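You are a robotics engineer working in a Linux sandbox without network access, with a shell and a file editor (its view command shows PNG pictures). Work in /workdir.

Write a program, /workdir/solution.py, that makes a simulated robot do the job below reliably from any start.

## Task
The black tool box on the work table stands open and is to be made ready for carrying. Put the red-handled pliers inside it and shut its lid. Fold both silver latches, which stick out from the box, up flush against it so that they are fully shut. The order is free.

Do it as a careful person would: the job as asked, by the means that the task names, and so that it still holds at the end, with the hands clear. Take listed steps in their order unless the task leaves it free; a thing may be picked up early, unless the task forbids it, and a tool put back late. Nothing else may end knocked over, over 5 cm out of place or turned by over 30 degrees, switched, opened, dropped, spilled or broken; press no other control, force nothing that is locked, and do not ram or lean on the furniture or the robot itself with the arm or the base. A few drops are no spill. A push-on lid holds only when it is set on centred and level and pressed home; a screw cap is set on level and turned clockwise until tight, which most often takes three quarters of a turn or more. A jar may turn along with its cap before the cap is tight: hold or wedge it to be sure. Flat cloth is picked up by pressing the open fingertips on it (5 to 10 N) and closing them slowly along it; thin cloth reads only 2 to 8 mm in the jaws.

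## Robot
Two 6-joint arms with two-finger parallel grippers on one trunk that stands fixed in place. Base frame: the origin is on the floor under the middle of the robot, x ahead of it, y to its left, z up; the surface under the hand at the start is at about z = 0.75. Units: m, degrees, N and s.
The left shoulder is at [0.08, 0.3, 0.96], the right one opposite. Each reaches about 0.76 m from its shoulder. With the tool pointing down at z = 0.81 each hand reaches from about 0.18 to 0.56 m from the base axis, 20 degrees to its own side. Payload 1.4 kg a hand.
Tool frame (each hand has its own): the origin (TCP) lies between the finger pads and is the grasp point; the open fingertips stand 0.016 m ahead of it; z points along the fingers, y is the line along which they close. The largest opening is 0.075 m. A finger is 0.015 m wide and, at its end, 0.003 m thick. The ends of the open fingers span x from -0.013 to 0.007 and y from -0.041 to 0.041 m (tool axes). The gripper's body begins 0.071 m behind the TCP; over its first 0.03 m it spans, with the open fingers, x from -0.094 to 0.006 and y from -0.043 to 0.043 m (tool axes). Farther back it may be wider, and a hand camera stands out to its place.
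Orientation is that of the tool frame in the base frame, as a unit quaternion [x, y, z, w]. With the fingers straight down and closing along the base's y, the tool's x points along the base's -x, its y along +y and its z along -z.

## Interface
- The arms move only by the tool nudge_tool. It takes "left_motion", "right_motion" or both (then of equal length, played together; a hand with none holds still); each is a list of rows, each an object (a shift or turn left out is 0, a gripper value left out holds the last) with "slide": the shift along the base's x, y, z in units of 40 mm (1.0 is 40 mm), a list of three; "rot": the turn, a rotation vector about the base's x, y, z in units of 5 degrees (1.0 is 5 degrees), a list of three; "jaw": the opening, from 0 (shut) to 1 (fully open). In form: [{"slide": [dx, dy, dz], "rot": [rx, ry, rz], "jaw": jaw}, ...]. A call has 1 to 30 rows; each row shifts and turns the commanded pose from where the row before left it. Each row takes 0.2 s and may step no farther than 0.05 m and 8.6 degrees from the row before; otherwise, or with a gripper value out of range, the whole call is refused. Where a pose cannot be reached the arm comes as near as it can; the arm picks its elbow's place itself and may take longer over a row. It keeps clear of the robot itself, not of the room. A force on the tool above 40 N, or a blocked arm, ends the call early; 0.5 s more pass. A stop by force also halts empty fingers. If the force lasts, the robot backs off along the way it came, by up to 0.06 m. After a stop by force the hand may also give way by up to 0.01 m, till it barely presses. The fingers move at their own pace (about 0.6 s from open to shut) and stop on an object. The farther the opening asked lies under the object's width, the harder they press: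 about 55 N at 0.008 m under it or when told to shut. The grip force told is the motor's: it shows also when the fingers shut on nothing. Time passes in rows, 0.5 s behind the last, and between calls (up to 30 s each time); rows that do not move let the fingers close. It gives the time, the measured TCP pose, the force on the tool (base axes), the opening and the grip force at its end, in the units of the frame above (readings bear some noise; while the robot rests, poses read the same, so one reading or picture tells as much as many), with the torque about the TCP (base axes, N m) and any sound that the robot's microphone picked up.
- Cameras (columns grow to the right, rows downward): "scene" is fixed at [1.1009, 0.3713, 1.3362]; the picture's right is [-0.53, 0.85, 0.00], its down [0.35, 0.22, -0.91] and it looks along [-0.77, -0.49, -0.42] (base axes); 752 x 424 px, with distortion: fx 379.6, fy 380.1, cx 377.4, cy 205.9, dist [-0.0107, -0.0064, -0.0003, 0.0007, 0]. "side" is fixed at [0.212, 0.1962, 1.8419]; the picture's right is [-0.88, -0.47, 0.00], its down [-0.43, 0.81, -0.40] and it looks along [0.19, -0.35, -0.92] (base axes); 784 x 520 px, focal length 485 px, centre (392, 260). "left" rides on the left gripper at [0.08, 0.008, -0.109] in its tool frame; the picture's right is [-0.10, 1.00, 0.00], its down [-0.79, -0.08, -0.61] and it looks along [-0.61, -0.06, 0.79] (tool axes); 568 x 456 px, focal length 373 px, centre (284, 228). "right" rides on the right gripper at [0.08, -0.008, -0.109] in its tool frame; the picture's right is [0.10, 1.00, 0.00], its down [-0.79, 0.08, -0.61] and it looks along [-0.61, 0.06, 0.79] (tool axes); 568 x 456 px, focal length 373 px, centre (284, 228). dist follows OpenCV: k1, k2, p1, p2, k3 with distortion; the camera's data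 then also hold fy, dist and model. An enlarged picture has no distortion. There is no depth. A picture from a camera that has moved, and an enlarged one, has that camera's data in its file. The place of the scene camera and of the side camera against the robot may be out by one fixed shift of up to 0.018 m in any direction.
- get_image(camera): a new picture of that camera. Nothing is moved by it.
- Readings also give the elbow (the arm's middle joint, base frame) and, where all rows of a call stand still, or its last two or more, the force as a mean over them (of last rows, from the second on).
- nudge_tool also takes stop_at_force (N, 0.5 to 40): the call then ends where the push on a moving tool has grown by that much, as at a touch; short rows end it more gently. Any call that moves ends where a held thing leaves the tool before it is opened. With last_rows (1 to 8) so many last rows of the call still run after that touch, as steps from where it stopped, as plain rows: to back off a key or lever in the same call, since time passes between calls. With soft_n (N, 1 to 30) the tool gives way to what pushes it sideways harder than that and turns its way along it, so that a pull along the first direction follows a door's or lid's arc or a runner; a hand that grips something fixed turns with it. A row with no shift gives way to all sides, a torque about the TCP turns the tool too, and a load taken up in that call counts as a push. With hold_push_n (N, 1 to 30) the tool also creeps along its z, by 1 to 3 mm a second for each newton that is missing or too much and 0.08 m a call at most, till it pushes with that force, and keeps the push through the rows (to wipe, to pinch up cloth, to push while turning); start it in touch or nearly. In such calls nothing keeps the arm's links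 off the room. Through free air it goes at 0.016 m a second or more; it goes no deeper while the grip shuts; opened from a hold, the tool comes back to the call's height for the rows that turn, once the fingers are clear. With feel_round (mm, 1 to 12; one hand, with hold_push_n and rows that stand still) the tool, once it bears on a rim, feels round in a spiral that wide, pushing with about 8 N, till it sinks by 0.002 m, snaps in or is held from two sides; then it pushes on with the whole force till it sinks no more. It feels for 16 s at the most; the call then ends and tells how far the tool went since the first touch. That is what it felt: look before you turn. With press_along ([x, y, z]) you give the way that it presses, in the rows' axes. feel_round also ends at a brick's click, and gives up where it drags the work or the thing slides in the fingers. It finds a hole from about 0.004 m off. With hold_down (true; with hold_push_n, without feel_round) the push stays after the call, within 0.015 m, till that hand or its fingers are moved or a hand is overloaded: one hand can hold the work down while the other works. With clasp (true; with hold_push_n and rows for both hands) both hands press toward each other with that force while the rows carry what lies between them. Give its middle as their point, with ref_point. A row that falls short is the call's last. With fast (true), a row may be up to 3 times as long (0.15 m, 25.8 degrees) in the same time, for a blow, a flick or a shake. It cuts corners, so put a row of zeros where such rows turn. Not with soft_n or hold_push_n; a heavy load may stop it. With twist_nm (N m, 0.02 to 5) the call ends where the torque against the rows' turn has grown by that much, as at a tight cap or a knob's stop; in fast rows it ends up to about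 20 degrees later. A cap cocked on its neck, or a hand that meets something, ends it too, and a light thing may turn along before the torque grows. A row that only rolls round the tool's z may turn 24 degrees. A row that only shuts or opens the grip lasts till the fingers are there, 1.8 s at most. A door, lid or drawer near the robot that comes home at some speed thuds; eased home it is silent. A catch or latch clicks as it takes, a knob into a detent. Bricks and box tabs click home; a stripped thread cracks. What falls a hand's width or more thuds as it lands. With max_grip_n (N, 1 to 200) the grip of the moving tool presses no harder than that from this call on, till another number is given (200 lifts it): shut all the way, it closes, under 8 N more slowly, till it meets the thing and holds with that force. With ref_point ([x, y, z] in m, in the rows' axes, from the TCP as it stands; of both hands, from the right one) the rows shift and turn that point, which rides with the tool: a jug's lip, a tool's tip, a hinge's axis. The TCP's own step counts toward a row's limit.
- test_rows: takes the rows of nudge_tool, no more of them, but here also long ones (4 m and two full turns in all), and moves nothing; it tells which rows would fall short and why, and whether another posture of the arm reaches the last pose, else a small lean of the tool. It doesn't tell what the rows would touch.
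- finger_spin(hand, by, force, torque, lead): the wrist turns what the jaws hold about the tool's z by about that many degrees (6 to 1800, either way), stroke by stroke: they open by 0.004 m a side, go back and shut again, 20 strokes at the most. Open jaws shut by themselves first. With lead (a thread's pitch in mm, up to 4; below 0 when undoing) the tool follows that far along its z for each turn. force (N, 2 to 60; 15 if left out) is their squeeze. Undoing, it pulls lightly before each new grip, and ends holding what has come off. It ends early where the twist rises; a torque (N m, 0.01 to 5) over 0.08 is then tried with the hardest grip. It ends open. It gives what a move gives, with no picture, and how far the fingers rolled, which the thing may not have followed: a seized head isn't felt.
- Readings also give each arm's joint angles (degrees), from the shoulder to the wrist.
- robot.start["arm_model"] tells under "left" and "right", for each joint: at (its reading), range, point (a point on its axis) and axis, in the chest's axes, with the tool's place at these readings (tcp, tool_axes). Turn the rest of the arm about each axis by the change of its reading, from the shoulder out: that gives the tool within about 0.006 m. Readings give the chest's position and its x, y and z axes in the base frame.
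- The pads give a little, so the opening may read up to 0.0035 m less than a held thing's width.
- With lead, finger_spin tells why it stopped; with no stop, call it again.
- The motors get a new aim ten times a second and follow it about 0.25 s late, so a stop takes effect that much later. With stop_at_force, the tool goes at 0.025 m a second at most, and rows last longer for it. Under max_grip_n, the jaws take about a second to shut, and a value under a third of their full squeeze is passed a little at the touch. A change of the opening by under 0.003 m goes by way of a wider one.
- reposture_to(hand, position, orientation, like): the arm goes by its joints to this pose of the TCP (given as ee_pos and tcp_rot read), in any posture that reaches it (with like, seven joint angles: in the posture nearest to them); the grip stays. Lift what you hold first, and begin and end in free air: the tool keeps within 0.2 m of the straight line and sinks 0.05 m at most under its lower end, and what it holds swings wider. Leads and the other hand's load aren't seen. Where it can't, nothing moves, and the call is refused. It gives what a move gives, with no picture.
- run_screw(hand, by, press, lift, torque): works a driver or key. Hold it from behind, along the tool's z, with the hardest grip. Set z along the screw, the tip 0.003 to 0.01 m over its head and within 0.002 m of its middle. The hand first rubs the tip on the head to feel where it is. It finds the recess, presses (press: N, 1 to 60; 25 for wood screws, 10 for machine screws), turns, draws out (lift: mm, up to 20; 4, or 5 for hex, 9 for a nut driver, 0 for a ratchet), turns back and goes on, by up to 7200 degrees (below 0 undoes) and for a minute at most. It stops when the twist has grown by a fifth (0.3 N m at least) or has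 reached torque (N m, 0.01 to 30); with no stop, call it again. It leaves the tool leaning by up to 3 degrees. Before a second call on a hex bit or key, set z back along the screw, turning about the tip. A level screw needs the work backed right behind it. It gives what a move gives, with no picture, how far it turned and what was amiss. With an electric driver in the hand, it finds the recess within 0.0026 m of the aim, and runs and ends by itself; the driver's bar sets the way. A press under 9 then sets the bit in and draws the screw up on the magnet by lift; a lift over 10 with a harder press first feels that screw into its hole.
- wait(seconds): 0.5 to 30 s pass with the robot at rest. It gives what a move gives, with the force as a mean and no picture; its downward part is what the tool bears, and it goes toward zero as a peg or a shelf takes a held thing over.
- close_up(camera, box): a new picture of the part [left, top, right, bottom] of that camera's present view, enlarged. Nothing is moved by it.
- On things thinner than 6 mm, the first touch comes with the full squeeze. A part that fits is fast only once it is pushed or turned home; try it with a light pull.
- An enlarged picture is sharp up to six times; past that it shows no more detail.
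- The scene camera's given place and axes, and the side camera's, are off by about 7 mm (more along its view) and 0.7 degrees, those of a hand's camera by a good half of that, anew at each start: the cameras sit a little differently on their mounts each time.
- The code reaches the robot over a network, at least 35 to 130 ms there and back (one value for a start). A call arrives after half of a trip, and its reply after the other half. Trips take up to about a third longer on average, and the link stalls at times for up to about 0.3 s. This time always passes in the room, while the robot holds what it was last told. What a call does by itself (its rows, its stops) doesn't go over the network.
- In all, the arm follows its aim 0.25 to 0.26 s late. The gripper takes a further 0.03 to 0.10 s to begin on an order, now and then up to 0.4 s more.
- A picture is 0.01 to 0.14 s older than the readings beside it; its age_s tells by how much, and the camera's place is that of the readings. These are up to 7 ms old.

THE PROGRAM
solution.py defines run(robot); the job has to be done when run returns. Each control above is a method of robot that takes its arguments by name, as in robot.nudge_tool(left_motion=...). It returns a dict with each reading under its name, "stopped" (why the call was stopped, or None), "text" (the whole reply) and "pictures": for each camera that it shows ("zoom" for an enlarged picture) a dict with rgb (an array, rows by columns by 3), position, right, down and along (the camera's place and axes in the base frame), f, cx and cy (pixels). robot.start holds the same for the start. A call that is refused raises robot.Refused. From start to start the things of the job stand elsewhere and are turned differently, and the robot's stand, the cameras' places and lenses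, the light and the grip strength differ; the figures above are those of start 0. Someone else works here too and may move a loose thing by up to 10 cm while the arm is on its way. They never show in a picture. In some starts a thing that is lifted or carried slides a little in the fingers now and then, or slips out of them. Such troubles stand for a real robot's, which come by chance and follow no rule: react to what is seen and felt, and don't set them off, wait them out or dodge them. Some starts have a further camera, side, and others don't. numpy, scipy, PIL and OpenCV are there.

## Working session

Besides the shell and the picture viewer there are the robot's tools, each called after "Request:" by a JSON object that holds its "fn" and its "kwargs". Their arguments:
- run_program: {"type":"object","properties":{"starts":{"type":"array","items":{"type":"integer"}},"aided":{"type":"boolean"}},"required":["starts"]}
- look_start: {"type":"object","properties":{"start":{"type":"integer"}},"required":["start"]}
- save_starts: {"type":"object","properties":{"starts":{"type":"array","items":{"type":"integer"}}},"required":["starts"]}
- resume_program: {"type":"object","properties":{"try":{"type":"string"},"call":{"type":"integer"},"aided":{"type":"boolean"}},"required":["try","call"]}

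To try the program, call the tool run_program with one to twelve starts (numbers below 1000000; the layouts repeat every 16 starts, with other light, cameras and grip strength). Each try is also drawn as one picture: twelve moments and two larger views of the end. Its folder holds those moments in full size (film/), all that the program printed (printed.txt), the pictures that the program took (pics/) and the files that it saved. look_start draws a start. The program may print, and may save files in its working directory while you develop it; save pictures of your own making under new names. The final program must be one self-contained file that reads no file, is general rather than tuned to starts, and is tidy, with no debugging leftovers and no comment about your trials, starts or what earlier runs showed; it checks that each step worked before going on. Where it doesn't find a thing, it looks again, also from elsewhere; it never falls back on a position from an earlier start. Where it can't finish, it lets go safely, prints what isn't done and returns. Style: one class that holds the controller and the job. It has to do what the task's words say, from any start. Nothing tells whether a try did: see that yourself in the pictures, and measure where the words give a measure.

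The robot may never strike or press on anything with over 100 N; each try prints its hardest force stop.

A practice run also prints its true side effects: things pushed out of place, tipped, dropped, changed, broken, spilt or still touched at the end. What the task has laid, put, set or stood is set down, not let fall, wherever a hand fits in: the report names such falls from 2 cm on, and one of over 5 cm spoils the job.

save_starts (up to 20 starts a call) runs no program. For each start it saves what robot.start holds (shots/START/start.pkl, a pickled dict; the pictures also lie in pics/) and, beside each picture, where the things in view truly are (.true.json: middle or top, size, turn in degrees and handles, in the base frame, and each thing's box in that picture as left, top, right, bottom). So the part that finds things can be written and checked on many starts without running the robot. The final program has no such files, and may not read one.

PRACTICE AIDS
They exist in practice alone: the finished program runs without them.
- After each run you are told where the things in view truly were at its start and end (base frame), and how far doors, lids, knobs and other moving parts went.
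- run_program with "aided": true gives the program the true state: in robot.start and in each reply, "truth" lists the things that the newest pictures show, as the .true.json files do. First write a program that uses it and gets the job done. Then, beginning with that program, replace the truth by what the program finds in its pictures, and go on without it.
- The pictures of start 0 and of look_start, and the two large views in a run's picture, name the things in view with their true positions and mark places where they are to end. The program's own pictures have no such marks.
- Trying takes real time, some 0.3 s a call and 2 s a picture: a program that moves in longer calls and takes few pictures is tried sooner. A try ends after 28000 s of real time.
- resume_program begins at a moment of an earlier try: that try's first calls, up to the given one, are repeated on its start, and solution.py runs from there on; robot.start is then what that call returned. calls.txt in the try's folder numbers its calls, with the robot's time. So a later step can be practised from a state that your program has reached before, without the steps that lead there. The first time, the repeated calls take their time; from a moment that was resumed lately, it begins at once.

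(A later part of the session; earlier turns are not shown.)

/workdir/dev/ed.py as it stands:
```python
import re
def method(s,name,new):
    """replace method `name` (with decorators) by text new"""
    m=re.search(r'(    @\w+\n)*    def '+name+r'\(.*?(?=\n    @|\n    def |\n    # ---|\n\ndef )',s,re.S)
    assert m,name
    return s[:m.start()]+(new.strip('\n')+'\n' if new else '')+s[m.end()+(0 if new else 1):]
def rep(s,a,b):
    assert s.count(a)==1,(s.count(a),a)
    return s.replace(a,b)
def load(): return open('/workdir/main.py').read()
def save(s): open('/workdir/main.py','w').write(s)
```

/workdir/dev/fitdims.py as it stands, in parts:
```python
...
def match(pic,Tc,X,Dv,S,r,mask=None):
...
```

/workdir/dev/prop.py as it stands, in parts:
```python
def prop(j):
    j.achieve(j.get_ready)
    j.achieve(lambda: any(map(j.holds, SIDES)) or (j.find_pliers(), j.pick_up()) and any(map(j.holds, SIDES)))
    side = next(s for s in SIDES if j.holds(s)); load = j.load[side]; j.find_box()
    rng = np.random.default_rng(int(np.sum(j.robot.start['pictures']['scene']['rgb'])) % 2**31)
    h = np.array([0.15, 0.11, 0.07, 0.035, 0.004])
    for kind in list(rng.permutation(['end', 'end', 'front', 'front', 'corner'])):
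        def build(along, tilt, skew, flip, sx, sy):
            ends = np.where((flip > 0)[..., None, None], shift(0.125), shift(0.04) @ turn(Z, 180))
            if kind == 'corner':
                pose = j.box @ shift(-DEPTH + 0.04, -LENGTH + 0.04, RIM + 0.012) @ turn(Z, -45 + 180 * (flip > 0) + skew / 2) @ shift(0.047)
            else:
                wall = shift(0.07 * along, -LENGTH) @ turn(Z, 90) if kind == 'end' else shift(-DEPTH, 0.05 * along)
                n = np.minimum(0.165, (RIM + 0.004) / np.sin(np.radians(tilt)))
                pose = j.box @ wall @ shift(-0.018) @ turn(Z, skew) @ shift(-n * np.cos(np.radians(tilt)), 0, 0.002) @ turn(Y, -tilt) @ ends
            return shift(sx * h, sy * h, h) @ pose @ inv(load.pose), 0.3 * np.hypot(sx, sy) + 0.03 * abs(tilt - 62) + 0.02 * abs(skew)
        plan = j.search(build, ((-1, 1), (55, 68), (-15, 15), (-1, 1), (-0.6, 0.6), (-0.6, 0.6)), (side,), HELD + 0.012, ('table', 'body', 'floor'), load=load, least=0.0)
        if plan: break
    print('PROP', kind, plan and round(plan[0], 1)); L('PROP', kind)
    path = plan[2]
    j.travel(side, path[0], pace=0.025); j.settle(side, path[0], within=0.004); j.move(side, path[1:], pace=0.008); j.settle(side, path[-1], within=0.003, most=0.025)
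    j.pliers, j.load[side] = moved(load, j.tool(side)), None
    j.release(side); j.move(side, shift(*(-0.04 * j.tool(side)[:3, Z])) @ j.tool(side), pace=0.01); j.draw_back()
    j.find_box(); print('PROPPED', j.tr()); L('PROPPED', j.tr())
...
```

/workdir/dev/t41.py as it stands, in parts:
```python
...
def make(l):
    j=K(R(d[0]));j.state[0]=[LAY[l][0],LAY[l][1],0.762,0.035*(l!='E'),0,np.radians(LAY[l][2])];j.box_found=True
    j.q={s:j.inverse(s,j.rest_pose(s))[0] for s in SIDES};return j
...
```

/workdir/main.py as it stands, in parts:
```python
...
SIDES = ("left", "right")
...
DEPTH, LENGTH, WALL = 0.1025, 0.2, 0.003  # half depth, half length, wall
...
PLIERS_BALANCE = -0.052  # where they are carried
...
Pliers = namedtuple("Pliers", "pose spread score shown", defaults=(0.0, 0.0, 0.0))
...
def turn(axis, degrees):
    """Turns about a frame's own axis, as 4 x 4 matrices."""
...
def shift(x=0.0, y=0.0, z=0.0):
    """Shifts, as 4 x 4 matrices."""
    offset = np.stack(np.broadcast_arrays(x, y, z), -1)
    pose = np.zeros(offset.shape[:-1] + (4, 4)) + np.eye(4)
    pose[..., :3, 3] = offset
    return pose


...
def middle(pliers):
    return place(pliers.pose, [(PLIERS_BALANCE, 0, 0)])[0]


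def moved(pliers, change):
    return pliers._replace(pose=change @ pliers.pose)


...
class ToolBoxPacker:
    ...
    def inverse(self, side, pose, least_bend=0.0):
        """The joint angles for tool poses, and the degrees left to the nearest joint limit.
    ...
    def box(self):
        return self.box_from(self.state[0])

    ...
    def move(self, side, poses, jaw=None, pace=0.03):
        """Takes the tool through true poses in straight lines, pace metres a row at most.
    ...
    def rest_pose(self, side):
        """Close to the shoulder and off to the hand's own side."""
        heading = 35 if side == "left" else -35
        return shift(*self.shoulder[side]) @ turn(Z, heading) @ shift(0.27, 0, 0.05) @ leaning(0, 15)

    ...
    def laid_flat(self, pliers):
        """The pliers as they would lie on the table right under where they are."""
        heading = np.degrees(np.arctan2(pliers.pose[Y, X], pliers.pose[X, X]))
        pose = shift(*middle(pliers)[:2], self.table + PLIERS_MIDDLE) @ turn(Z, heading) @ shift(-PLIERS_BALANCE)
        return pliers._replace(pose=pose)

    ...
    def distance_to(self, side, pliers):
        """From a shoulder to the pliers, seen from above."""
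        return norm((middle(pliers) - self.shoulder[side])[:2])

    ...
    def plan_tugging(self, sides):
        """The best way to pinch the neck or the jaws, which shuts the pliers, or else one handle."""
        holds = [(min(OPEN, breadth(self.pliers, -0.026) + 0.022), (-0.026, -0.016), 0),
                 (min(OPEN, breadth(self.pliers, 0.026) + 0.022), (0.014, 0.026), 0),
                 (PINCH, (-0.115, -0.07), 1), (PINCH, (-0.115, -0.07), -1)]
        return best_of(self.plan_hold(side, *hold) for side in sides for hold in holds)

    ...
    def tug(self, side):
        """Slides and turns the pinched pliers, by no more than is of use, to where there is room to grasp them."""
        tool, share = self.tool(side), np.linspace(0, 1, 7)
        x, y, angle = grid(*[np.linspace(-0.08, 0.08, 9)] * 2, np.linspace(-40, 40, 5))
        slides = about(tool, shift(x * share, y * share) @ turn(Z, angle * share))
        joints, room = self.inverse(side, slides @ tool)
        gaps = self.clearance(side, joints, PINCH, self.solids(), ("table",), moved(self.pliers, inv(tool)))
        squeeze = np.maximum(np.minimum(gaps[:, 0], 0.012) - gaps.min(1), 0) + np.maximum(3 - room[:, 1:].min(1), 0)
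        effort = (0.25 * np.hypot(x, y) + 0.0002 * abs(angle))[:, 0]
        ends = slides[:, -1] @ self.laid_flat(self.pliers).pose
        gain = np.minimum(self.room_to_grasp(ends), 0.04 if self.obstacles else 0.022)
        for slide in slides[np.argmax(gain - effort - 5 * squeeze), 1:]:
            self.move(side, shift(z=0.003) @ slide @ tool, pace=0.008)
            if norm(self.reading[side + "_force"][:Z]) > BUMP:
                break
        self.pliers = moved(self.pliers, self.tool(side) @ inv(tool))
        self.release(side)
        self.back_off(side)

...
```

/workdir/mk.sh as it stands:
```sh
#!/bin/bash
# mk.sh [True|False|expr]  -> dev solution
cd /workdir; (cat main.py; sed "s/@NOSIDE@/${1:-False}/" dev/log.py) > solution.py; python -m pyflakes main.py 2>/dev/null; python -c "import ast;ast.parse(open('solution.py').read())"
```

```bash
cd /workdir; sed -n '/left the tool/,$p' runs/041_start324/log.txt | grep -v "observe\|picture #\|travel\|settle" | sed 's/lid 105.0 L 100.0 R 100.0 box \[[^]]*\]//; s/eyes.*truth/truth/; s/err \[[^]]*\] \[[^]]*\]//' | cut -c1-230 | sed 's/^ *//' | sed -n 4,84p
```

```text
draw_back []
l t194.9 n4 tip [-0.153  0.012  0.144]  trim [0. 0. 0.] F [0.6, -0.4, 1.4] T [0.02, 0.02, 0.01] w 0.0179   |  pl [0.546, 0.156, 0.816] 137.0 tilt 46
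back_off ['left']
l t200.3 n24 tip [-0.56   0.05   0.226]  trim [0. 0. 0.] F [5.7, 2.6, 1.7] T [0.0, 0.03, -0.01] w 0.0179   |  pl [0.546, 0.156, 0.816] 137.0 tilt 46
restate_aim ['left']
back_off ['right']
find_box []
angle lid 105.0
angle lid 105.0
lidangle 105.0
stow_pliers []
find_pliers []
inspect_pliers ['left']
triangulate_pliers ['left']
l t206.8 n15 tip [-0.341  0.121  0.264]  trim [0. 0. 0.] F [-2.7, -0.4, -0.7] T [0.04, 0.13, 0.05] w 0.0179   |  pl [0.546, 0.156, 0.816] 137.0 tilt 46
l t213.1 n18 tip [-0.211 -0.178  0.228]  trim [0. 0. 0.] F [-4.3, 6.1, -3.0] T [-0.12, 0.05, -0.06] w 0.0179   |  pl [0.546, 0.156, 0.816] 137.0 tilt 46
l t216.9 n12 tip [-0.282 -0.116  0.222]  trim [0. 0. 0.] F [4.7, -1.6, 2.0] T [0.07, 0.05, 0.07] w 0.0179   |  pl [0.546, 0.156, 0.816] 137.0 tilt 46
fit3d score 0.72 at [0.533 0.141 0.819] x [-0.4    0.659 -0.636] z [-0.563  0.371  0.738] spread 27 truth {'name': 'pliers', 'centre': [0.546, 0.156, 0.816], 'size': [0.173, 0.04, 0.016], 'yaw': 137.0, 'tilt': 46, 'foot_to
pick_up []
search (2.5, 'left', [[-9.0, 8.0, 124.0, 8.0, 16.0, 37.0], [-15.0, 35.0, 111.0, -7.0, 13.0, 33.0]])
search (2.5, 'left', [[-5.0, 7.0, 132.0, 2.0, 19.0, 41.0], [-11.0, 36.0, 118.0, -14.0, 15.0, 36.0]])
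search (0.28, 'left', [[-8.0, 6.0, 144.0, -34.0, 40.0, 40.0], [-14.0, 38.0, 128.0, -52.0, 34.0, 37.0]])
search (1.5, 'left', [[-8.0, 15.0, 105.0, 20.0, 17.0, 25.0], [-13.0, 40.0, 92.0, 8.0, 14.0, 21.0]])
sight_box ['left']
l t227.7 n12 tip [-0.254 -0.003  0.16 ]  trim [0. 0. 0.] F [2.5, -0.4, 1.0] T [0.0, 0.11, 0.02] w 0.0179   |  pl [0.546, 0.156, 0.816] 137.0 tilt 46
inspect_pliers ['left']
triangulate_pliers ['left']
l t232.5 n15 tip [-0.332  0.039  0.325]  trim [0. 0. 0.] F [-5.8, 2.8, -6.7] T [-0.01, -0.06, -0.09] w 0.0179   |  pl [0.546, 0.156, 0.816] 137.0 tilt 46
l t240.1 n24 tip [-0.167 -0.09   0.235]  trim [0. 0. 0.] F [5.7, -3.2, 3.0] T [0.13, 0.06, -0.03] w 0.0179   |  pl [0.546, 0.156, 0.816] 137.0 tilt 46
l t243.9 n12 tip [-0.37  -0.036  0.182]  trim [0. 0. 0.] F [3.1, 1.7, 1.0] T [0.08, 0.09, 0.06] w 0.0179   |  pl [0.546, 0.156, 0.816] 137.0 tilt 46
fit3d score 0.72 at [0.531 0.142 0.821] x [-0.427  0.671 -0.606] z [-0.539  0.349  0.767] spread 27 truth {'name': 'pliers', 'centre': [0.546, 0.156, 0.816], 'size': [0.173, 0.04, 0.016], 'yaw': 137.0, 'tilt': 46, 'foot_to
search (2.5, 'left', [[-11.0, 9.0, 119.0, 14.0, 14.0, 37.0], [-15.0, 35.0, 108.0, -1.0, 11.0, 33.0]])
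search (2.5, 'left', [[-6.0, 7.0, 128.0, 8.0, 17.0, 40.0], [-12.0, 35.0, 116.0, -9.0, 14.0, 36.0]])
search (0.28, 'left', [[-13.0, 2.0, 135.0, -12.0, 29.0, 43.0], [-17.0, 33.0, 123.0, -32.0, 25.0, 40.0]])
search (1.5, 'left', [[-9.0, 17.0, 100.0, 25.0, 15.0, 25.0], [-13.0, 40.0, 89.0, 13.0, 13.0, 21.0]])
seize ['left']
l t258.2 n30 tip [-0.251 -0.018  0.134]  trim [0. 0. 0.] F [2.8, 0.6, 0.1] T [-0.06, 0.11, 0.0] w 0.0714   |  pl [0.546, 0.156, 0.816] 137.0 tilt 46
l t259.1 n2 tip [-0.23  -0.016  0.105]  trim [0. 0. 0.] F [-4.2, 1.1, 0.4] T [0.03, 0.1, -0.03] w 0.0714   |  pl [0.546, 0.156, 0.816] 137.0 tilt 46
sink ['left']
l t259.9 n1 tip [-0.227 -0.015  0.098]  trim [0. 0. 0.] F [-3.0, -0.1, 0.2] T [0.0, 0.1, -0.03] w 0.0714   |  pl [0.546, 0.156, 0.816] 137.0 tilt 46
l t260.7 n1 tip [-0.221 -0.014  0.089]  trim [0. 0. 0.] F [-5.2, 1.5, -0.2] T [-0.04, 0.04, -0.05] w 0.0714   |  pl [0.546, 0.156, 0.816] 137.0 tilt 46
l t261.4 n1 tip [-0.213 -0.012  0.081]  trim [0. 0. 0.] F [-5.7, 2.6, -0.2] T [0.02, 0.07, -0.06] w 0.0714   |  pl [0.546, 0.156, 0.816] 137.0 tilt 46
l t262.4 n1 tip [-0.204 -0.011  0.075]  trim [0. 0. 0.] F [-7.2, 2.3, 0.0] T [-0.06, -0.03, 0.02] w 0.0714   |  pl [0.546, 0.156, 0.816] 137.0 tilt 46
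spot left score 0.94 shown 0.99 at [0.536 0.14  0.825] 121.2 spread 25 raised 0.000
l t263.8 n1 tip [-0.198 -0.005  0.077]  trim [4. 1. 0.] F [-5.7, -0.4, 0.6] T [-0.04, -0.03, 0.0] w 0.0714   |  pl [0.546, 0.156, 0.816] 137.0 tilt 46
l t264.6 n1 tip [-0.198 -0.005  0.077]  trim [ 2.  0. -1.] F [-0.9, 0.9, 1.9] T [-0.03, 0.05, -0.04] w 0.0714   |  pl [0.546, 0.156, 0.816] 137.0 tilt 46
l t265.4 n1 tip [-0.2   -0.007  0.074]  trim [-1.  1. -3.] F [1.1, -0.7, 1.0] T [0.01, 0.06, -0.01] w 0.0714   |  pl [0.546, 0.156, 0.816] 137.0 tilt 46
sink ['left']
l t266.1 n1 tip [-0.197 -0.007  0.062]  trim [-1.  1. -3.] F [-6.0, 1.6, 1.7] T [-0.01, 0.09, 0.01] w 0.0714   |  pl [0.546, 0.156, 0.816] 137.0 tilt 46
l t266.9 n1 tip [-0.19  -0.005  0.052]  trim [-1.  1. -3.] F [-4.5, 2.1, 0.8] T [-0.02, 0.08, -0.04] w 0.0714   |  pl [0.546, 0.156, 0.816] 137.0 tilt 46
l t267.6 n1 tip [-0.181 -0.003  0.043]  trim [-1.  1. -3.] F [-5.5, 2.0, 0.7] T [0.02, 0.08, -0.03] w 0.0714   |  pl [0.546, 0.156, 0.816] 137.0 tilt 46
l t268.6 n2 tip [-0.174 -0.001  0.035]  trim [-1.  1. -3.] F [-3.8, 1.4, 1.2] T [0.0, 0.07, -0.04] w 0.0714   |  pl [0.546, 0.156, 0.816] 137.0 tilt 46
l t269.3 n1 tip [-0.168 -0.001  0.037]  trim [ 2. -2. -2.] F [-4.9, 1.7, 1.2] T [0.0, -0.05, -0.05] w 0.0714   |  pl [0.546, 0.156, 0.816] 137.0 tilt 46
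l t270.9 n4 tip [-0.174 -0.004  0.031]  trim [ 2. -2. -2.] F [-1.0, 0.9, -0.6] T [0.06, 0.04, -0.05] w 0.0464   |  pl [0.534, 0.155, 0.802] 123.0 tilt 43
tug ['left']
l t273.9 n3 tip [-0.193 -0.008  0.017]  trim [ 2. -2. -2.] F [4.9, -2.2, 0.0] T [0.07, 0.08, 0.02] w 0.0464   |  pl [0.518, 0.163, 0.788] 125.0 tilt 40
l t274.9 n2 tip [-0.204 -0.005  0.017]  trim [ 2. -2. -2.] F [3.7, -1.1, -0.4] T [0.07, 0.05, 0.04] w 0.0464   |  pl [0.513, 0.174, 0.787] 125.0 tilt 40
l t275.8 n2 tip [-0.217 -0.004  0.015]  trim [ 2. -2. -2.] F [6.0, -1.4, 0.1] T [0.09, 0.15, 0.07] w 0.0464   |  pl [0.504, 0.183, 0.786] 125.0 tilt 39
l t276.8 n2 tip [-0.229 -0.002  0.016]  trim [ 2. -2. -2.] F [5.9, -3.0, 0.2] T [0.06, 0.15, 0.06] w 0.0464   |  pl [0.497, 0.193, 0.787] 125.0 tilt 39
l t277.8 n2 tip [-0.242  0.     0.016]  trim [ 2. -2. -2.] F [5.2, -2.1, 0.1] T [0.05, 0.13, 0.04] w 0.0464   |  pl [0.489, 0.203, 0.787] 125.0 tilt 39
l t278.7 n2 tip [-0.252  0.003  0.017]  trim [ 2. -2. -2.] F [4.7, -1.4, 0.1] T [0.09, 0.14, 0.09] w 0.0464   |  pl [0.483, 0.213, 0.789] 125.0 tilt 39
l t280.2 n4 tip [-0.249  0.005  0.019]  trim [ 2. -2. -2.] F [2.7, -1.5, -2.9] T [0.06, 0.12, 0.05] w 0.0642  ['heard: thud, thud'] |  pl [0.466, 0.12, 0.008] 78.0 tilt 179
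back_off ['left']
l t281.8 n5 tip [-0.269  0.004  0.05 ]  trim [0. 0. 0.] F [3.7, -0.9, -1.9] T [0.04, -0.05, 0.06] w 0.0642   |  pl [0.466, 0.12, 0.008] 78.0 tilt 179
l t283.2 n4 tip [-0.272  0.003  0.084]  trim [0. 0. 0.] F [-0.5, -0.2, -2.9] T [0.01, -0.09, 0.06] w 0.0642   |  pl [0.466, 0.12, 0.008] 78.0 tilt 179
l t284.5 n4 tip [-0.274  0.002  0.118]  trim [0. 0. 0.] F [-0.7, -0.5, -2.4] T [-0.04, -0.09, 0.02] w 0.0642   |  pl [0.466, 0.12, 0.008] 78.0 tilt 179
stow_pliers []
find_pliers []
inspect_pliers ['left']
triangulate_pliers ['left']
l t287.0 n9 tip [-0.312  0.074  0.242]  trim [0. 0. 0.] F [-6.5, 0.0, -4.4] T [-0.05, -0.04, 0.03] w 0.0642   |  pl [0.466, 0.12, 0.008] 78.0 tilt 179
l t295.0 n24 tip [-0.245 -0.078  0.144]  trim [0. 0. 0.] F [0.5, 0.8, 1.6] T [-0.04, 0.04, -0.05] w 0.0642   |  pl [0.466, 0.12, 0.008] 78.0 tilt 179
l t300.8 n21 tip [-0.345 -0.063  0.245]  trim [0. 0. 0.] F [3.5, -0.9, 1.9] T [0.0, -0.06, 0.03] w 0.0642   |  pl [0.466, 0.12, 0.008] 78.0 tilt 179
fit3d score 0.00 at [0.317 0.261 0.868] x [-0.162  0.086  0.983] z [0.884 0.456 0.105] spread 4 truth {'name': 'pliers', 'centre': [0.466, 0.12, 0.008], 'size': [0.173, 0.04, 0.016], 'yaw': 78.0, 'tilt': 179, 'foot_top_z':
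l t309.6 n15 tip [-0.56   0.05   0.231]  trim [0. 0. 0.] F [-1.6, -1.4, -1.4] T [0.11, -0.04, 0.0] w 0.0642   |  pl [0.466, 0.12, 0.008] 78.0 tilt 179
spot scene score 0.51 shown 0.58 at [0.859 0.09  0.775] -122.4 spread 19 raised 0.000
r t315.1 n15 tip [ 0.008 -0.563  0.269]  trim [0. 0. 0.] F [0.9, -0.1, 0.3] T [-0.02, -0.05, -0.07] w 0.0749   |  pl [0.466, 0.12, 0.008] 78.0 tilt 179
spot right score 0.48 shown 0.39 at [ 0.622 -0.186  0.764] 40.8 spread 15 raised 0.000
r t322.0 n15 tip [ 0.081 -0.603  0.252]  trim [0. 0. 0.] F [-3.3, 2.9, -4.5] T [0.04, -0.04, 0.07] w 0.0749   |  pl [0.466, 0.12, 0.008] 78.0 tilt 179
l t325.3 n13 tip [-0.525 -0.033  0.291]  trim [0. 0. 0.] F [2.0, 2.3, 3.0] T [-0.04, -0.04, 0.0] w 0.0642   |  pl [0.466, 0.12, 0.008] 78.0 tilt 179
spot left score 0.27 shown 0.63 at [0.8   0.338 0.76 ] 55.7 spread 19 raised 0.000
```

View /workdir/runs/041_start324/film.png

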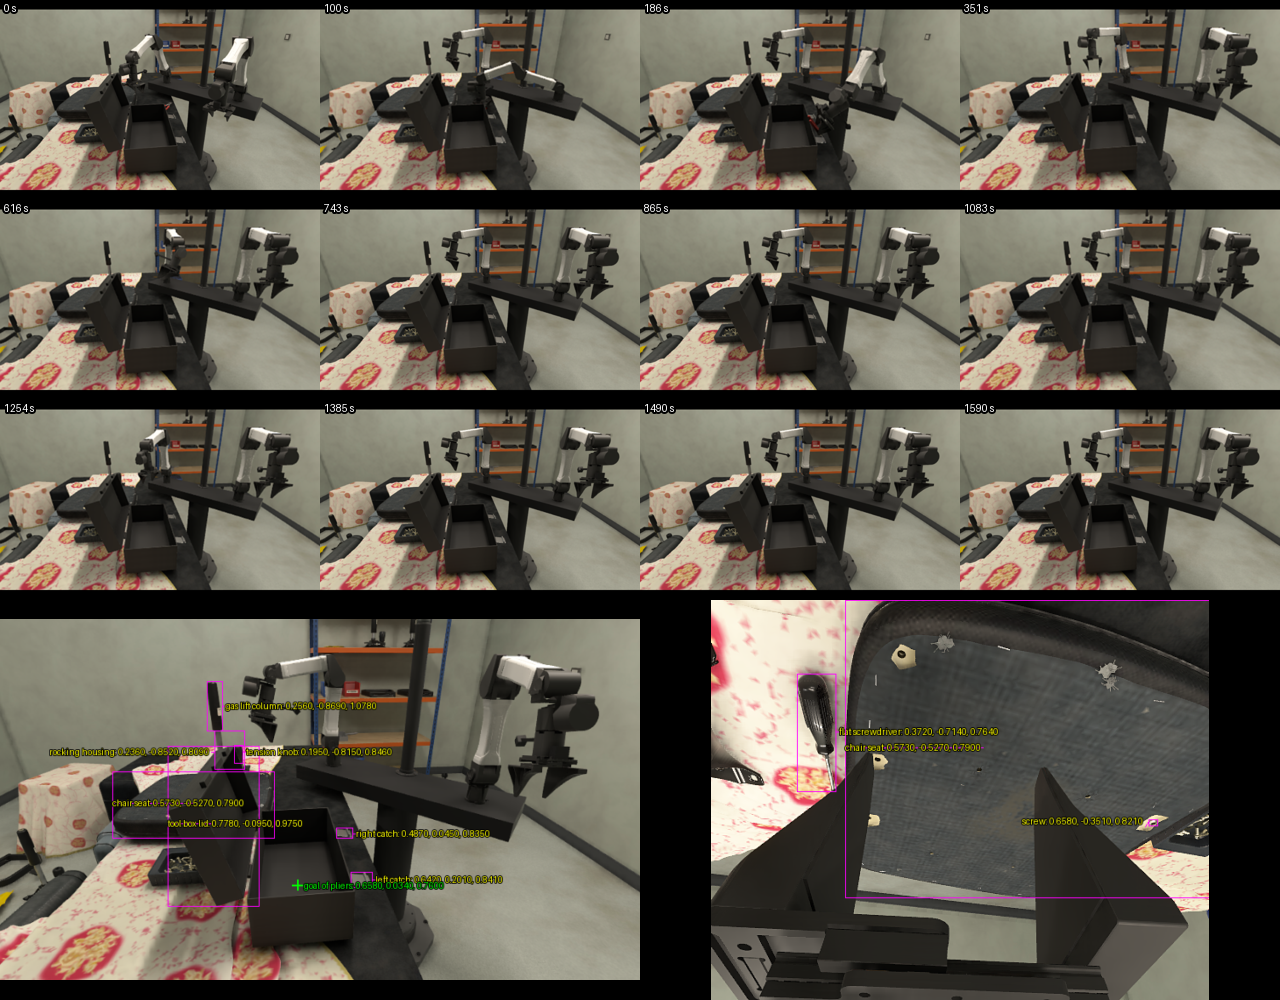

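```bash
cd /workdir; cat > dev/t56.py <<'E'
import re,glob,numpy as np
for f in sorted(glob.glob('/workdir/runs/*_start*/log.txt')):
    cur=None;last=None
    for l in open(f):
        s=l.strip()
        m=re.match(r'[lr] t([\d.]+) n(\d+) tip \[([^\]]*)\]',s)
        if m: last=np.array(m[3].split(),float)
        if s.startswith('tug'): cur=last
        if s.startswith('back_off') and cur is not None:
            print(f.split('/')[-2],np.round(cur[:2]*100,1),'->',np.round(last[:2]*100,1));cur=None
E
python dev/t56.py; python - <<'E'
import json,glob,numpy as np
xs=[]
for d in sorted(glob.glob('/workdir/shots/*')):
    T={}
    for f in glob.glob(d+'/**/*.true.json',recursive=True):
        j=json.load(open(f)); j=j if isinstance(j,list) else j.get('things',j)
        for t in j:
            if isinstance(t,dict) and 'top' not in t: T[t['name']]=t
    if 'pliers' in T and 'tool box' in T and 'tool box lid' in T:
        b=np.array(T['tool box']['centre'][:2]);u=np.array(T['tool box lid']['centre'][:2])-b;u/=np.linalg.norm(u)
        p=np.array(T['pliers']['centre'][:2])-b;xs.append((p@u,p@[-u[1],u[0]]))
xs=np.array(xs);print(len(xs),np.percentile(xs,[0,10,50,90,100],axis=0).round(3).T)
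E
```

```text
014_start105 [  0.7 -31.9] -> [ -3.6 -32. ]
020_start217 [  3.6 -41.3] -> [ -1.7 -41.7]
024_start210 [ -9.9 -33.2] -> [-10.2 -34.9]
024_start220 [ -9.1 -27.8] -> [ -9.  -32.3]
025_start224 [ -9.1 -38.9] -> [ -7.  -34.2]
025_start227 [ -7.9 -38.1] -> [ -7.9 -37. ]
026_start231 [ -6.1 -37.5] -> [ -5.9 -35.9]
026_start233 [  2.7 -40.9] -> [ -2.1 -41.3]
027_start226 [ -7.9 -33.3] -> [-11.7 -32.6]
028_start274 [-10.3 -39.2] -> [-10.4 -39.1]
029_start249 [  0.3 -31.8] -> [ -4.6 -31.9]
029_start254 [ -2.5 -34. ] -> [ -2.6 -34. ]
030_start265 [  3.4 -40.5] -> [ -1.6 -40.9]
030_start267 [ -9.4 -24.4] -> [ -9.  -24.8]
030_start267 [-10.3 -24.6] -> [-10.3 -24.5]
030_start267 [-10.1 -24.1] -> [ -9.8 -24.5]
030_start267 [-10.2 -24.1] -> [ -9.9 -24.6]
030_start267 [-10.4 -24.4] -> [-10.6 -24.1]
030_start267 [-10.5 -24. ] -> [-10.3 -24.4]
030_start267 [-10.6 -23.8] -> [-10.8 -23.7]
030_start267 [-10.5 -23.9] -> [-10.7 -23.6]
031_start267 [-10.3 -24.7] -> [ -5.  -26.9]
032_start265 [  3.7 -40.4] -> [  1.3 -42.4]
032_start270 [ -9.1 -46.1] -> [ -7.6 -36.7]
032_start270 [ -5.7 -35.4] -> [ -9.4 -31.5]
032_start270 [ -2.6 -29.7] -> [ -2.6 -30.1]
032_start281 [ -4.7 -35.5] -> [ -4.8 -35.5]
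033_start287 [-17.7 -30.3] -> [-16.6 -23.7]
033_start287 [-10.7 -26.9] -> [-10.7 -26.6]
033_start295 [ -3.6 -36.7] -> [ -3.5 -35.6]
033_start297 [  3.8 -40.4] -> [  2.4 -41.2]
034_start297 [  3.8 -40.2] -> [  1.3 -42.6]
034_start303 [ -6.7 -32.3] -> [ -6.6 -32. ]
041_start324 [-17.4  -0.4] -> [-24.9   0.5]
041_start327 [ -0.2 -36.7] -> [  1.  -35.6]
041_start327 [  0.3 -45.9] -> [  1.4 -44.6]
61 [[-0.162 -0.145 -0.06  -0.007  0.033]
 [-0.428 -0.428 -0.359 -0.307 -0.306]]
```

```bash
cd /workdir/dev; cp ../main.py main_v35.py; cat > e36.py <<'E'
from ed import *
s=open('/workdir/dev/main_v35.py').read()
s=rep(s,'''        """Slides and turns the pinched pliers, by no more than is of use, to where there is room to grasp them."""
''','''        """Slides and turns the pinched pliers, by no more than is of use, to where there is room to grasp them.

        They are not drawn out beyond the box's front, where the table may end.
        """
''')
s=rep(s,'''        ends = slides[:, -1] @ self.laid_flat(self.pliers).pose
''','''        start = self.laid_flat(self.pliers)
        ends = slides[:, -1] @ start.pose
        before, after = (middle(Pliers(inv(self.box) @ poses))[..., X] for poses in (start.pose, ends))
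        outward = np.maximum(min(before, -DEPTH - 0.02) - after, 0)
''')
s=rep(s,"np.argmax(gain - effort - 5 * squeeze)","np.argmax(gain - effort - 5 * (squeeze + outward))")
s=rep(s,"[(PLIERS_BALANCE, 0, 0)])[0]","[(PLIERS_BALANCE, 0, 0)])[..., 0, :]")
save(s)
E
python e36.py; export OMP_NUM_THREADS=1 OPENBLAS_NUM_THREADS=1; cat > t57.py <<'E'
from t41 import *
for l in 'AD':
    j=make(l)
    for pose in (j.box@shift(-0.15,0,0.06)@turn(Y,-46)@turn(Z,180), j.box@shift(-0.1,-0.24,0.005)@turn(Z,20), j.box@shift(-0.17,-0.3,0.005)@turn(Z,100)):
        j.pliers=Pliers(pose,25);j.q={s:j.inverse(s,j.rest_pose(s))[0] for s in SIDES}
        g=j.plan_tugging([s for s in SIDES if j.distance_to(s,j.pliers)<0.6])
        if not g: print('none');continue
        j.move(g[1],g[2]);b=middle(moved(j.pliers,inv(j.box)));j.tug(g[1]);print(l,b.round(3),middle(moved(j.pliers,inv(j.box))).round(3))
E
timeout 300 python t57.py; cd ..; ./mk.sh; sed -i "s/\['end', 'end', 'front', 'front', 'corner'\]/['end', 'end', 'end', 'front']/" dev/prop.py; cat dev/prop.py >> solution.py
```

```text
A [-0.114 -0.     0.097] [-0.114 -0.056  0.102]
A [-0.149 -0.258  0.005] [-0.149 -0.242  0.007]
A [-0.161 -0.351  0.005] [-0.117 -0.326  0.007]
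D [-0.114 -0.     0.097] [-0.114 -0.056  0.102]
D [-0.149 -0.258  0.005] [-0.135 -0.272  0.008]
D [-0.161 -0.351  0.005] [-0.161 -0.351  0.008]
```

Request:
{"fn": "run_program", "kwargs": {"starts": [324,325,328,329,331,335], "aided": true}}

```text
start 324: the program ran to its end; ended at 113 s after 42 calls; force stops 0; side effects: pliers/arm is still touched; picture: runs/042_start324/film.png
truly, at the start (base frame, m): pliers middle [0.287, -0.126, 0.758], turned -174.0 degrees; tool box top [0.658, 0.034, 0.76], turned -135.0 degrees; tool box lid middle [0.778, -0.095, 0.975], turned to 105.0 degrees (shut 0.0, open 105.0); left catch middle [0.642, 0.201, 0.841], turned to 100.0 degrees (shut 0.0, open 100.0); right catch middle [0.487, 0.045, 0.835], turned to 100.0 degrees (shut 0.0, open 100.0); screw middle [0.573, -0.256, 0.821], turned -135.0 degrees; chair seat middle [0.573, -0.527, 0.79], turned -135.0 degrees; screw middle [0.749, -0.227, 0.769], turned 156.0 degrees; tool box middle [0.656, 0.033, 0.82], turned -135.0 degrees; flat screwdriver middle [0.372, -0.714, 0.764], turned -39.0 degrees; screw middle [0.807, -0.272, 0.766], turned 21.0 degrees; screw tray middle [0.806, -0.242, 0.77], turned -135.0 degrees; screw middle [0.81, -0.252, 0.767], turned 54.0 degrees; cross-head screwdriver middle [0.718, -0.153, 0.764], turned -140.0 degrees; screw middle [0.815, -0.289, 0.766], turned 165.0 degrees; screw middle [0.807, -0.223, 0.766], turned -152.0 degrees
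truly, at the end (base frame, m): pliers middle [0.432, -0.075, 0.828], turned -152.0 degrees; tool box top [0.658, 0.034, 0.76], turned -135.0 degrees; tool box lid middle [0.778, -0.095, 0.975], turned to 105.0 degrees (shut 0.0, open 105.0); left catch middle [0.642, 0.201, 0.841], turned to 100.0 degrees (shut 0.0, open 100.0); right catch middle [0.487, 0.045, 0.835], turned to 100.0 degrees (shut 0.0, open 100.0); tool box middle [0.656, 0.033, 0.82], turned -135.0 degrees; flat screwdriver middle [0.372, -0.714, 0.764], turned -39.0 degrees; screw middle [0.658, -0.351, 0.821], turned -135.0 degrees; chair seat middle [0.573, -0.527, 0.79], turned -135.0 degrees; tension knob middle [0.195, -0.815, 0.846], turned to 720.0 degrees (shut 0.0, open 2160.0); screw middle [0.807, -0.223, 0.766], turned -152.0 degrees; screw tray middle [0.806, -0.242, 0.77], turned -135.0 degrees; screw middle [0.81, -0.252, 0.767], turned 54.0 degrees; gas lift column middle [0.256, -0.869, 1.078], slid to 0.1 (shut 0.0, open 0.1); screw middle [0.807, -0.272, 0.766], turned 21.0 degrees; washer middle [0.827, -0.259, 0.763], turned -115.0 degrees
truly, parts that move: tool box lid turns from 0 (shut) to 105 (open) degrees: 105 at the start, 105 to 105 on the way, 105 at the end; left catch turns from 0 (shut) to 100 (open) degrees: 100 at the start, 100 to 100 on the way, 100 at the end; right catch turns from 0 (shut) to 100 (open) degrees: 100 at the start, 100 to 100 on the way, 100 at the end; tension knob turns from 0 (shut) to 2160 (open) degrees: 720 at the start, 720 to 720 on the way, 720 at the end; gas lift column slides from 0 (shut) to 100 (open) mm: 100 at the start, 100 to 100 on the way, 100 at the end; rocking housing turns from 0 (shut) to 12 (open) degrees: -0 at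 the start, -0 to -0 on the way, -0 at the end
PROP end 1.4

    self.grip(side, min(OPEN, self.reading[side + "_grip_width"] + 0.018))
    ~~~~~~~~~^^^^^^^^^^^^^^^^^^^^^^^^^^^^^^^^^^^^^^^^^^^^^^^^^^^^^^^^^^^^^
  File "solution.py", line 465, in grip
    self.play(side, [{"jaw": float(opening / OPEN)}] * 4, max_grip_n=force)
    ~~~~~~~~~^^^^^^^^^^^^^^^^^^^^^^^^^^^^^^^^^^^^^^^^^^^^^^^^^^^^^^^^^^^^^^
  File "solution.py", line 1679, in play
    try: super().play(side, rows, **o)
         ~~~~~~~~~~~~^^^^^^^^^^^^^^^^^
  File "solution.py", line 446, in play
    raise RuntimeError(f"{side} hand: {trouble}")
RuntimeError: left hand: a pose is out of reach

t 112.6 cpu 60

start 325: the program ran to its end; ended at 104 s after 39 calls; force stops 0; side effects: none; picture: runs/042_start325/film.png
truly, at the start (base frame, m): pliers middle [0.298, -0.154, 0.758], turned 14.0 degrees; tool box top [0.622, 0.07, 0.76], turned -135.0 degrees; tool box lid middle [0.742, -0.059, 0.975], turned to 105.0 degrees (shut 0.0, open 105.0); left catch middle [0.607, 0.236, 0.841], turned to 100.0 degrees (shut 0.0, open 100.0); right catch middle [0.452, 0.081, 0.835], turned to 100.0 degrees (shut 0.0, open 100.0); screw middle [0.537, -0.221, 0.821], turned -135.0 degrees; screw middle [0.622, -0.316, 0.821], turned -135.0 degrees; chair seat middle [0.538, -0.492, 0.79], turned -135.0 degrees; tool box middle [0.621, 0.069, 0.82], turned -135.0 degrees; screw middle [0.71, -0.404, 0.821], turned -135.0 degrees; screw middle [0.713, -0.192, 0.769], turned 156.0 degrees; washer middle [0.731, -0.283, 0.751], turned -135.0 degrees; screw middle [0.732, -0.197, 0.771], turned -19.0 degrees; screw middle [0.74, -0.206, 0.77], turned -131.0 degrees; screw middle [0.753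, -0.229, 0.766], turned -109.0 degrees; screw middle [0.757, -0.247, 0.766], turned -138.0 degrees
truly, at the end (base frame, m): pliers middle [0.4, 0.051, 0.806], turned 43.0 degrees; tool box top [0.622, 0.07, 0.76], turned -135.0 degrees; tool box lid middle [0.743, -0.059, 0.975], turned to 105.0 degrees (shut 0.0, open 105.0); left catch middle [0.607, 0.236, 0.841], turned to 100.0 degrees (shut 0.0, open 100.0); right catch middle [0.452, 0.08, 0.835], turned to 100.0 degrees (shut 0.0, open 100.0); tool box middle [0.621, 0.069, 0.82], turned -135.0 degrees; screw middle [0.537, -0.221, 0.821], turned -135.0 degrees; flat screwdriver middle [0.336, -0.679, 0.764], turned -39.0 degrees; chair seat middle [0.538, -0.492, 0.79], turned -135.0 degrees; tension knob middle [0.159, -0.78, 0.846], turned to 720.0 degrees (shut 0.0, open 2160.0); gas lift column middle [0.221, -0.834, 1.078], slid to 0.1 (shut 0.0, open 0.1); screw middle [0.622, -0.316, 0.821], turned -135.0 degrees; rocking housing middle [0.201, -0.816, 0.809], turned to -0.0 degrees (shut 0.0, open 12.0)
truly, parts that move: tool box lid turns from 0 (shut) to 105 (open) degrees: 105 at the start, 105 to 105 on the way, 105 at the end; left catch turns from 0 (shut) to 100 (open) degrees: 100 at the start, 100 to 100 on the way, 100 at the end; right catch turns from 0 (shut) to 100 (open) degrees: 100 at the start, 100 to 100 on the way, 100 at the end; gas lift column slides from 0 (shut) to 100 (open) mm: 100 at the start, 100 to 100 on the way, 100 at the end; rocking housing turns from 0 (shut) to 12 (open) degrees: -0 at the start, -0 to -0 on the way, -0 at the end; tension knob turns from 0 (shut) to 2160 (open) degrees: 720 at the start, 720 to 720 on the way, 720 at the end
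PROP end 2.2
                                      ~~~~~~^^^^^^^^^^^^^^^^^^^^^^^^^^^^
  File "solution.py", line 426, in move
    self.play(side, rows[first:first + 30], final=first + 30 >= len(rows))
    ~~~~~~~~~^^^^^^^^^^^^^^^^^^^^^^^^^^^^^^^^^^^^^^^^^^^^^^^^^^^^^^^^^^^^^
  File "solution.py", line 1679, in play
    try: super().play(side, rows, **o)
         ~~~~~~~~~~~~^^^^^^^^^^^^^^^^^
  File "solution.py", line 446, in play
    raise RuntimeError(f"{side} hand: {trouble}")
RuntimeError: left hand: stopped in row 2 (left hand): the held thing left the tool; the commanded pose is now the measured one

t 104.4 cpu 59

start 328: the program ran to its end; ended at 1050 s after 503 calls; force stops 0; side effects: none; picture: runs/042_start328/film.png
truly, at the start (base frame, m): pliers middle [0.39, -0.197, 0.758], turned -108.0 degrees; tool box top [0.658, 0.034, 0.76], turned -135.0 degrees; tool box lid middle [0.778, -0.095, 0.975], turned to 105.0 degrees (shut 0.0, open 105.0); left catch middle [0.642, 0.201, 0.841], turned to 100.0 degrees (shut 0.0, open 100.0); right catch middle [0.487, 0.045, 0.835], turned to 100.0 degrees (shut 0.0, open 100.0); screw middle [0.573, -0.256, 0.821], turned -135.0 degrees; chair seat middle [0.573, -0.527, 0.79], turned -135.0 degrees; screw middle [0.749, -0.227, 0.769], turned 156.0 degrees; tool box middle [0.656, 0.033, 0.82], turned -135.0 degrees; screw middle [0.767, -0.232, 0.771], turned -19.0 degrees; screw middle [0.776, -0.241, 0.77], turned -131.0 degrees; screw middle [0.779, -0.216, 0.767], turned 75.0 degrees; flat screwdriver middle [0.372, -0.714, 0.764], turned -39.0 degrees; screw middle [0.785, -0.235, 0.771], turned -158.0 degrees; screw middle [0.794, -0.26, 0.769], turned 87.0 degrees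; screw middle [0.781, -0.196, 0.766], turned 48.0 degrees
truly, at the end (base frame, m): pliers middle [0.637, -0.001, 0.767], turned -83.0 degrees; tool box top [0.659, 0.034, 0.76], turned -134.0 degrees; tool box lid middle [0.78, -0.094, 0.975], turned to 105.0 degrees (shut 0.0, open 105.0); left catch middle [0.642, 0.201, 0.842], turned to 100.0 degrees (shut 0.0, open 100.0); right catch middle [0.488, 0.044, 0.835], turned to 100.0 degrees (shut 0.0, open 100.0); flat screwdriver middle [0.372, -0.714, 0.764], turned -39.0 degrees; chair seat middle [0.573, -0.527, 0.79], turned -135.0 degrees; tension knob middle [0.195, -0.815, 0.846], turned to 720.0 degrees (shut 0.0, open 2160.0); gas lift column middle [0.256, -0.869, 1.078], slid to 0.1 (shut 0.0, open 0.1); screw middle [0.658, -0.351, 0.821], turned -135.0 degrees; rocking housing middle [0.236, -0.852, 0.809], turned to -0.0 degrees (shut 0.0, open 12.0)
truly, parts that move: tool box lid turns from 0 (shut) to 105 (open) degrees: 105 at the start, 105 to 105 on the way, 105 at the end; left catch turns from 0 (shut) to 100 (open) degrees: 100 at the start, 100 to 100 on the way, 100 at the end; right catch turns from 0 (shut) to 100 (open) degrees: 100 at the start, 100 to 100 on the way, 100 at the end; tension knob turns from 0 (shut) to 2160 (open) degrees: 720 at the start, 720 to 720 on the way, 720 at the end; gas lift column slides from 0 (shut) to 100 (open) mm: 100 at the start, 100 to 100 on the way, 100 at the end; rocking housing turns from 0 (shut) to 12 (open) degrees: -0 at the start, -0 to -0 on the way, -0 at the end
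Trying again: the pliers have moved.
Trying again: something lies too close beside the pliers.
Trying again: something lies too close beside the pliers.
Trying again: something lies too close beside the pliers.
Trying again: something lies too close beside the pliers.
PROP end 1.3
PROPPED lid 105.0 L 100.0 R 100.0 box [0.656, 0.033, 0.82] pl [0.467, -0.169, 0.758] 156.0 tilt 179
stowed True lid 105.0 L 100.0 R 100.0 box [0.657, 0.033, 0.82] pl [0.637, -0.001, 0.767] -83.0 tilt 179 ['scene']
t 1049.5 cpu 475

start 329: the program ran to its end; ended at 449 s after 189 calls; force stops 0; side effects: none; picture: runs/042_start329/film.png
truly, at the start (base frame, m): pliers middle [0.394, -0.191, 0.758], turned -128.0 degrees; tool box top [0.622, 0.07, 0.76], turned -135.0 degrees; tool box lid middle [0.742, -0.059, 0.975], turned to 105.0 degrees (shut 0.0, open 105.0); left catch middle [0.607, 0.236, 0.841], turned to 100.0 degrees (shut 0.0, open 100.0); right catch middle [0.452, 0.081, 0.835], turned to 100.0 degrees (shut 0.0, open 100.0); screw middle [0.537, -0.221, 0.821], turned -135.0 degrees; chair seat middle [0.538, -0.492, 0.79], turned -135.0 degrees; tool box middle [0.621, 0.069, 0.82], turned -135.0 degrees; screw middle [0.713, -0.192, 0.769], turned 156.0 degrees; washer middle [0.731, -0.283, 0.751], turned -135.0 degrees; screw middle [0.732, -0.197, 0.771], turned -19.0 degrees; screw middle [0.74, -0.206, 0.77], turned -131.0 degrees; screw middle [0.744, -0.181, 0.767], turned 75.0 degrees; screw middle [0.749, -0.2, 0.771], turned -158.0 degrees; screw middle [0.758, -0.225, 0.769], turned 87.0 degrees; screw middle [0.746, -0.16, 0.766], turned 48.0 degrees
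truly, at the end (base frame, m): pliers middle [0.623, 0.049, 0.768], turned 20.0 degrees; tool box top [0.622, 0.07, 0.76], turned -135.0 degrees; tool box lid middle [0.742, -0.06, 0.975], turned to 105.0 degrees (shut 0.0, open 105.0); left catch middle [0.607, 0.237, 0.841], turned to 100.0 degrees (shut 0.0, open 100.0); right catch middle [0.452, 0.081, 0.835], turned to 100.0 degrees (shut 0.0, open 100.0); flat screwdriver middle [0.336, -0.679, 0.764], turned -39.0 degrees; chair seat middle [0.538, -0.492, 0.79], turned -135.0 degrees; gas lift column middle [0.221, -0.834, 1.078], slid to 0.1 (shut 0.0, open 0.1); screw middle [0.622, -0.316, 0.821], turned -135.0 degrees; rocking housing middle [0.201, -0.816, 0.809], turned to -0.0 degrees (shut 0.0, open 12.0)
truly, parts that move: tool box lid turns from 0 (shut) to 105 (open) degrees: 105 at the start, 105 to 105 on the way, 105 at the end; left catch turns from 0 (shut) to 100 (open) degrees: 100 at the start, 100 to 100 on the way, 100 at the end; right catch turns from 0 (shut) to 100 (open) degrees: 100 at the start, 100 to 100 on the way, 100 at the end; gas lift column slides from 0 (shut) to 100 (open) mm: 100 at the start, 100 to 100 on the way, 100 at the end; rocking housing turns from 0 (shut) to 12 (open) degrees: -0 at the start, -0 to -0 on the way, -0 at the end
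Trying again: something lies too close beside the pliers.
PROP end 2.1
PROPPED lid 105.0 L 100.0 R 100.0 box [0.621, 0.069, 0.82] pl [0.389, -0.038, 0.827] -148.0 tilt 58
stowed True lid 105.0 L 100.0 R 100.0 box [0.621, 0.069, 0.82] pl [0.623, 0.049, 0.768] 20.0 tilt 3 ['scene']
t 448.8 cpu 170

start 331: the program ran to its end; ended at 2570 s after 734 calls; force stops 0; side effects: none; picture: runs/042_start331/film.png
truly, at the start (base frame, m): pliers middle [0.239, -0.085, 0.758], turned 3.0 degrees; tool box top [0.552, 0.07, 0.76], turned -135.0 degrees; tool box lid middle [0.672, -0.059, 0.975], turned to 105.0 degrees (shut 0.0, open 105.0); left catch middle [0.536, 0.236, 0.841], turned to 100.0 degrees (shut 0.0, open 100.0); right catch middle [0.381, 0.081, 0.835], turned to 100.0 degrees (shut 0.0, open 100.0); screw middle [0.551, -0.316, 0.821], turned -135.0 degrees; chair seat middle [0.467, -0.492, 0.79], turned -135.0 degrees; tool box middle [0.55, 0.069, 0.82], turned -135.0 degrees; screw middle [0.643, -0.192, 0.769], turned 156.0 degrees; screw middle [0.649, -0.189, 0.766], turned -90.0 degrees; screw middle [0.661, -0.197, 0.771], turned -19.0 degrees; screw middle [0.67, -0.206, 0.77], turned -131.0 degrees; screw middle [0.688, -0.225, 0.769], turned 87.0 degrees; washer middle [0.668, -0.18, 0.763], turned -75.0 degrees; screw middle [0.679, -0.2, 0.771], turned -158.0 degrees; screw middle [0.673, -0.181, 0.767], turned 75.0 degrees
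truly, at the end (base frame, m): pliers middle [0.386, -0.023, 0.832], turned 98.0 degrees; tool box top [0.537, 0.041, 0.76], turned -126.0 degrees; tool box lid middle [0.676, -0.067, 0.975], turned to 105.0 degrees (shut 0.0, open 105.0); left catch middle [0.496, 0.204, 0.841], turned to 100.0 degrees (shut 0.0, open 100.0); right catch middle [0.367, 0.025, 0.834], turned to 100.0 degrees (shut 0.0, open 100.0); chair seat middle [0.467, -0.492, 0.79], turned -135.0 degrees; flat screwdriver middle [0.266, -0.679, 0.764], turned -39.0 degrees; screw middle [0.551, -0.316, 0.821], turned -135.0 degrees; screw middle [0.639, -0.404, 0.821], turned -135.0 degrees; gas lift column middle [0.15, -0.834, 1.078], slid to 0.1 (shut 0.0, open 0.1); tension knob middle [0.089, -0.78, 0.846], turned to 720.0 degrees (shut 0.0, open 2160.0); rocking housing middle [0.13, -0.816, 0.809], turned to -0.0 degrees (shut 0.0, open 12.0)
truly, parts that move: tool box lid turns from 0 (shut) to 105 (open) degrees: 105 at the start, 105 to 105 on the way, 105 at the end; left catch turns from 0 (shut) to 100 (open) degrees: 100 at the start, 100 to 100 on the way, 100 at the end; right catch turns from 0 (shut) to 100 (open) degrees: 100 at the start, 100 to 100 on the way, 100 at the end; gas lift column slides from 0 (shut) to 100 (open) mm: 100 at the start, 100 to 100 on the way, 100 at the end; tension knob turns from 0 (shut) to 2160 (open) degrees: 720 at the start, 720 to 720 on the way, 720 at the end; rocking housing turns from 0 (shut) to 12 (open) degrees: -0 at the start, -0 to -0 on the way, -0 at the end
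PROP end 2.1
PROPPED lid 105.0 L 100.0 R 100.0 box [0.535, 0.039, 0.819] pl [0.386, -0.023, 0.832] 98.0 tilt 73
Trying again: the pliers are no longer where they were.
Trying again: the pliers are no longer where they were.
Trying again: the pliers are no longer where they were.
Trying again: the pliers are no longer where they were.
Trying again: the pliers were not found.
Trying again: the pliers were not found.
Trying again: the pliers are no longer where they were.
Trying again: the pliers are no longer where they were.
Trying again: the pliers are no longer where they were.
Trying again: the pliers are no longer where they were.
Trying again: the pliers are no longer where they were.
Trying again: the pliers are no longer where they were.
Trying again: the pliers are no longer where they were.
Trying again: the pliers are no longer where they were.
stowed False lid 105.0 L 100.0 R 100.0 box [0.535, 0.04, 0.819] pl [0.386, -0.023, 0.832] 98.0 tilt 73 ['scene']
t 2569.8 cpu 1132

start 335: the program ran to its end; ended at 340 s after 148 calls; force stops 0; side effects: none; picture: runs/042_start335/film.png
truly, at the start (base frame, m): pliers middle [0.293, -0.112, 0.758], turned -75.0 degrees; tool box top [0.622, -0.001, 0.76], turned -135.0 degrees; tool box lid middle [0.742, -0.13, 0.975], turned to 105.0 degrees (shut 0.0, open 105.0); left catch middle [0.607, 0.166, 0.841], turned to 100.0 degrees (shut 0.0, open 100.0); right catch middle [0.452, 0.01, 0.835], turned to 100.0 degrees (shut 0.0, open 100.0); screw middle [0.537, -0.292, 0.821], turned -135.0 degrees; chair seat middle [0.538, -0.563, 0.79], turned -135.0 degrees; screw middle [0.713, -0.263, 0.769], turned 156.0 degrees; screw middle [0.732, -0.267, 0.771], turned -19.0 degrees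; screw middle [0.74, -0.276, 0.77], turned -131.0 degrees; washer middle [0.738, -0.251, 0.763], turned -75.0 degrees; screw middle [0.744, -0.252, 0.767], turned 75.0 degrees; screw middle [0.749, -0.271, 0.771], turned -158.0 degrees; screw middle [0.746, -0.231, 0.766], turned 48.0 degrees; screw middle [0.751, -0.242, 0.766], turned -104.0 degrees; tool box middle [0.621, -0.002, 0.82], turned -135.0 degrees
truly, at the end (base frame, m): pliers middle [0.626, -0.028, 0.768], turned -157.0 degrees; tool box top [0.622, -0.001, 0.76], turned -135.0 degrees; tool box lid middle [0.742, -0.13, 0.975], turned to 105.0 degrees (shut 0.0, open 105.0); left catch middle [0.607, 0.166, 0.841], turned to 100.0 degrees (shut 0.0, open 100.0); right catch middle [0.452, 0.01, 0.835], turned to 100.0 degrees (shut 0.0, open 100.0); chair seat middle [0.538, -0.563, 0.79], turned -135.0 degrees; screw middle [0.537, -0.292, 0.821], turned -135.0 degrees; flat screwdriver middle [0.336, -0.749, 0.764], turned -39.0 degrees; screw middle [0.622, -0.387, 0.821], turned -135.0 degrees; tension knob middle [0.159, -0.85, 0.846], turned to 720.0 degrees (shut 0.0, open 2160.0)
truly, parts that move: tool box lid turns from 0 (shut) to 105 (open) degrees: 105 at the start, 105 to 105 on the way, 105 at the end; left catch turns from 0 (shut) to 100 (open) degrees: 100 at the start, 100 to 100 on the way, 100 at the end; right catch turns from 0 (shut) to 100 (open) degrees: 100 at the start, 100 to 100 on the way, 100 at the end; tension knob turns from 0 (shut) to 2160 (open) degrees: 720 at the start, 720 to 720 on the way, 720 at the end
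Trying again: the pliers have moved.
PROP front 1.3
PROPPED lid 105.0 L 100.0 R 100.0 box [0.621, -0.002, 0.82] pl [0.529, 0.14, 0.758] -154.0 tilt 179
stowed True lid 105.0 L 100.0 R 100.0 box [0.621, -0.002, 0.82] pl [0.626, -0.028, 0.768] -157.0 tilt 179 ['scene']
t 339.9 cpu 138
```

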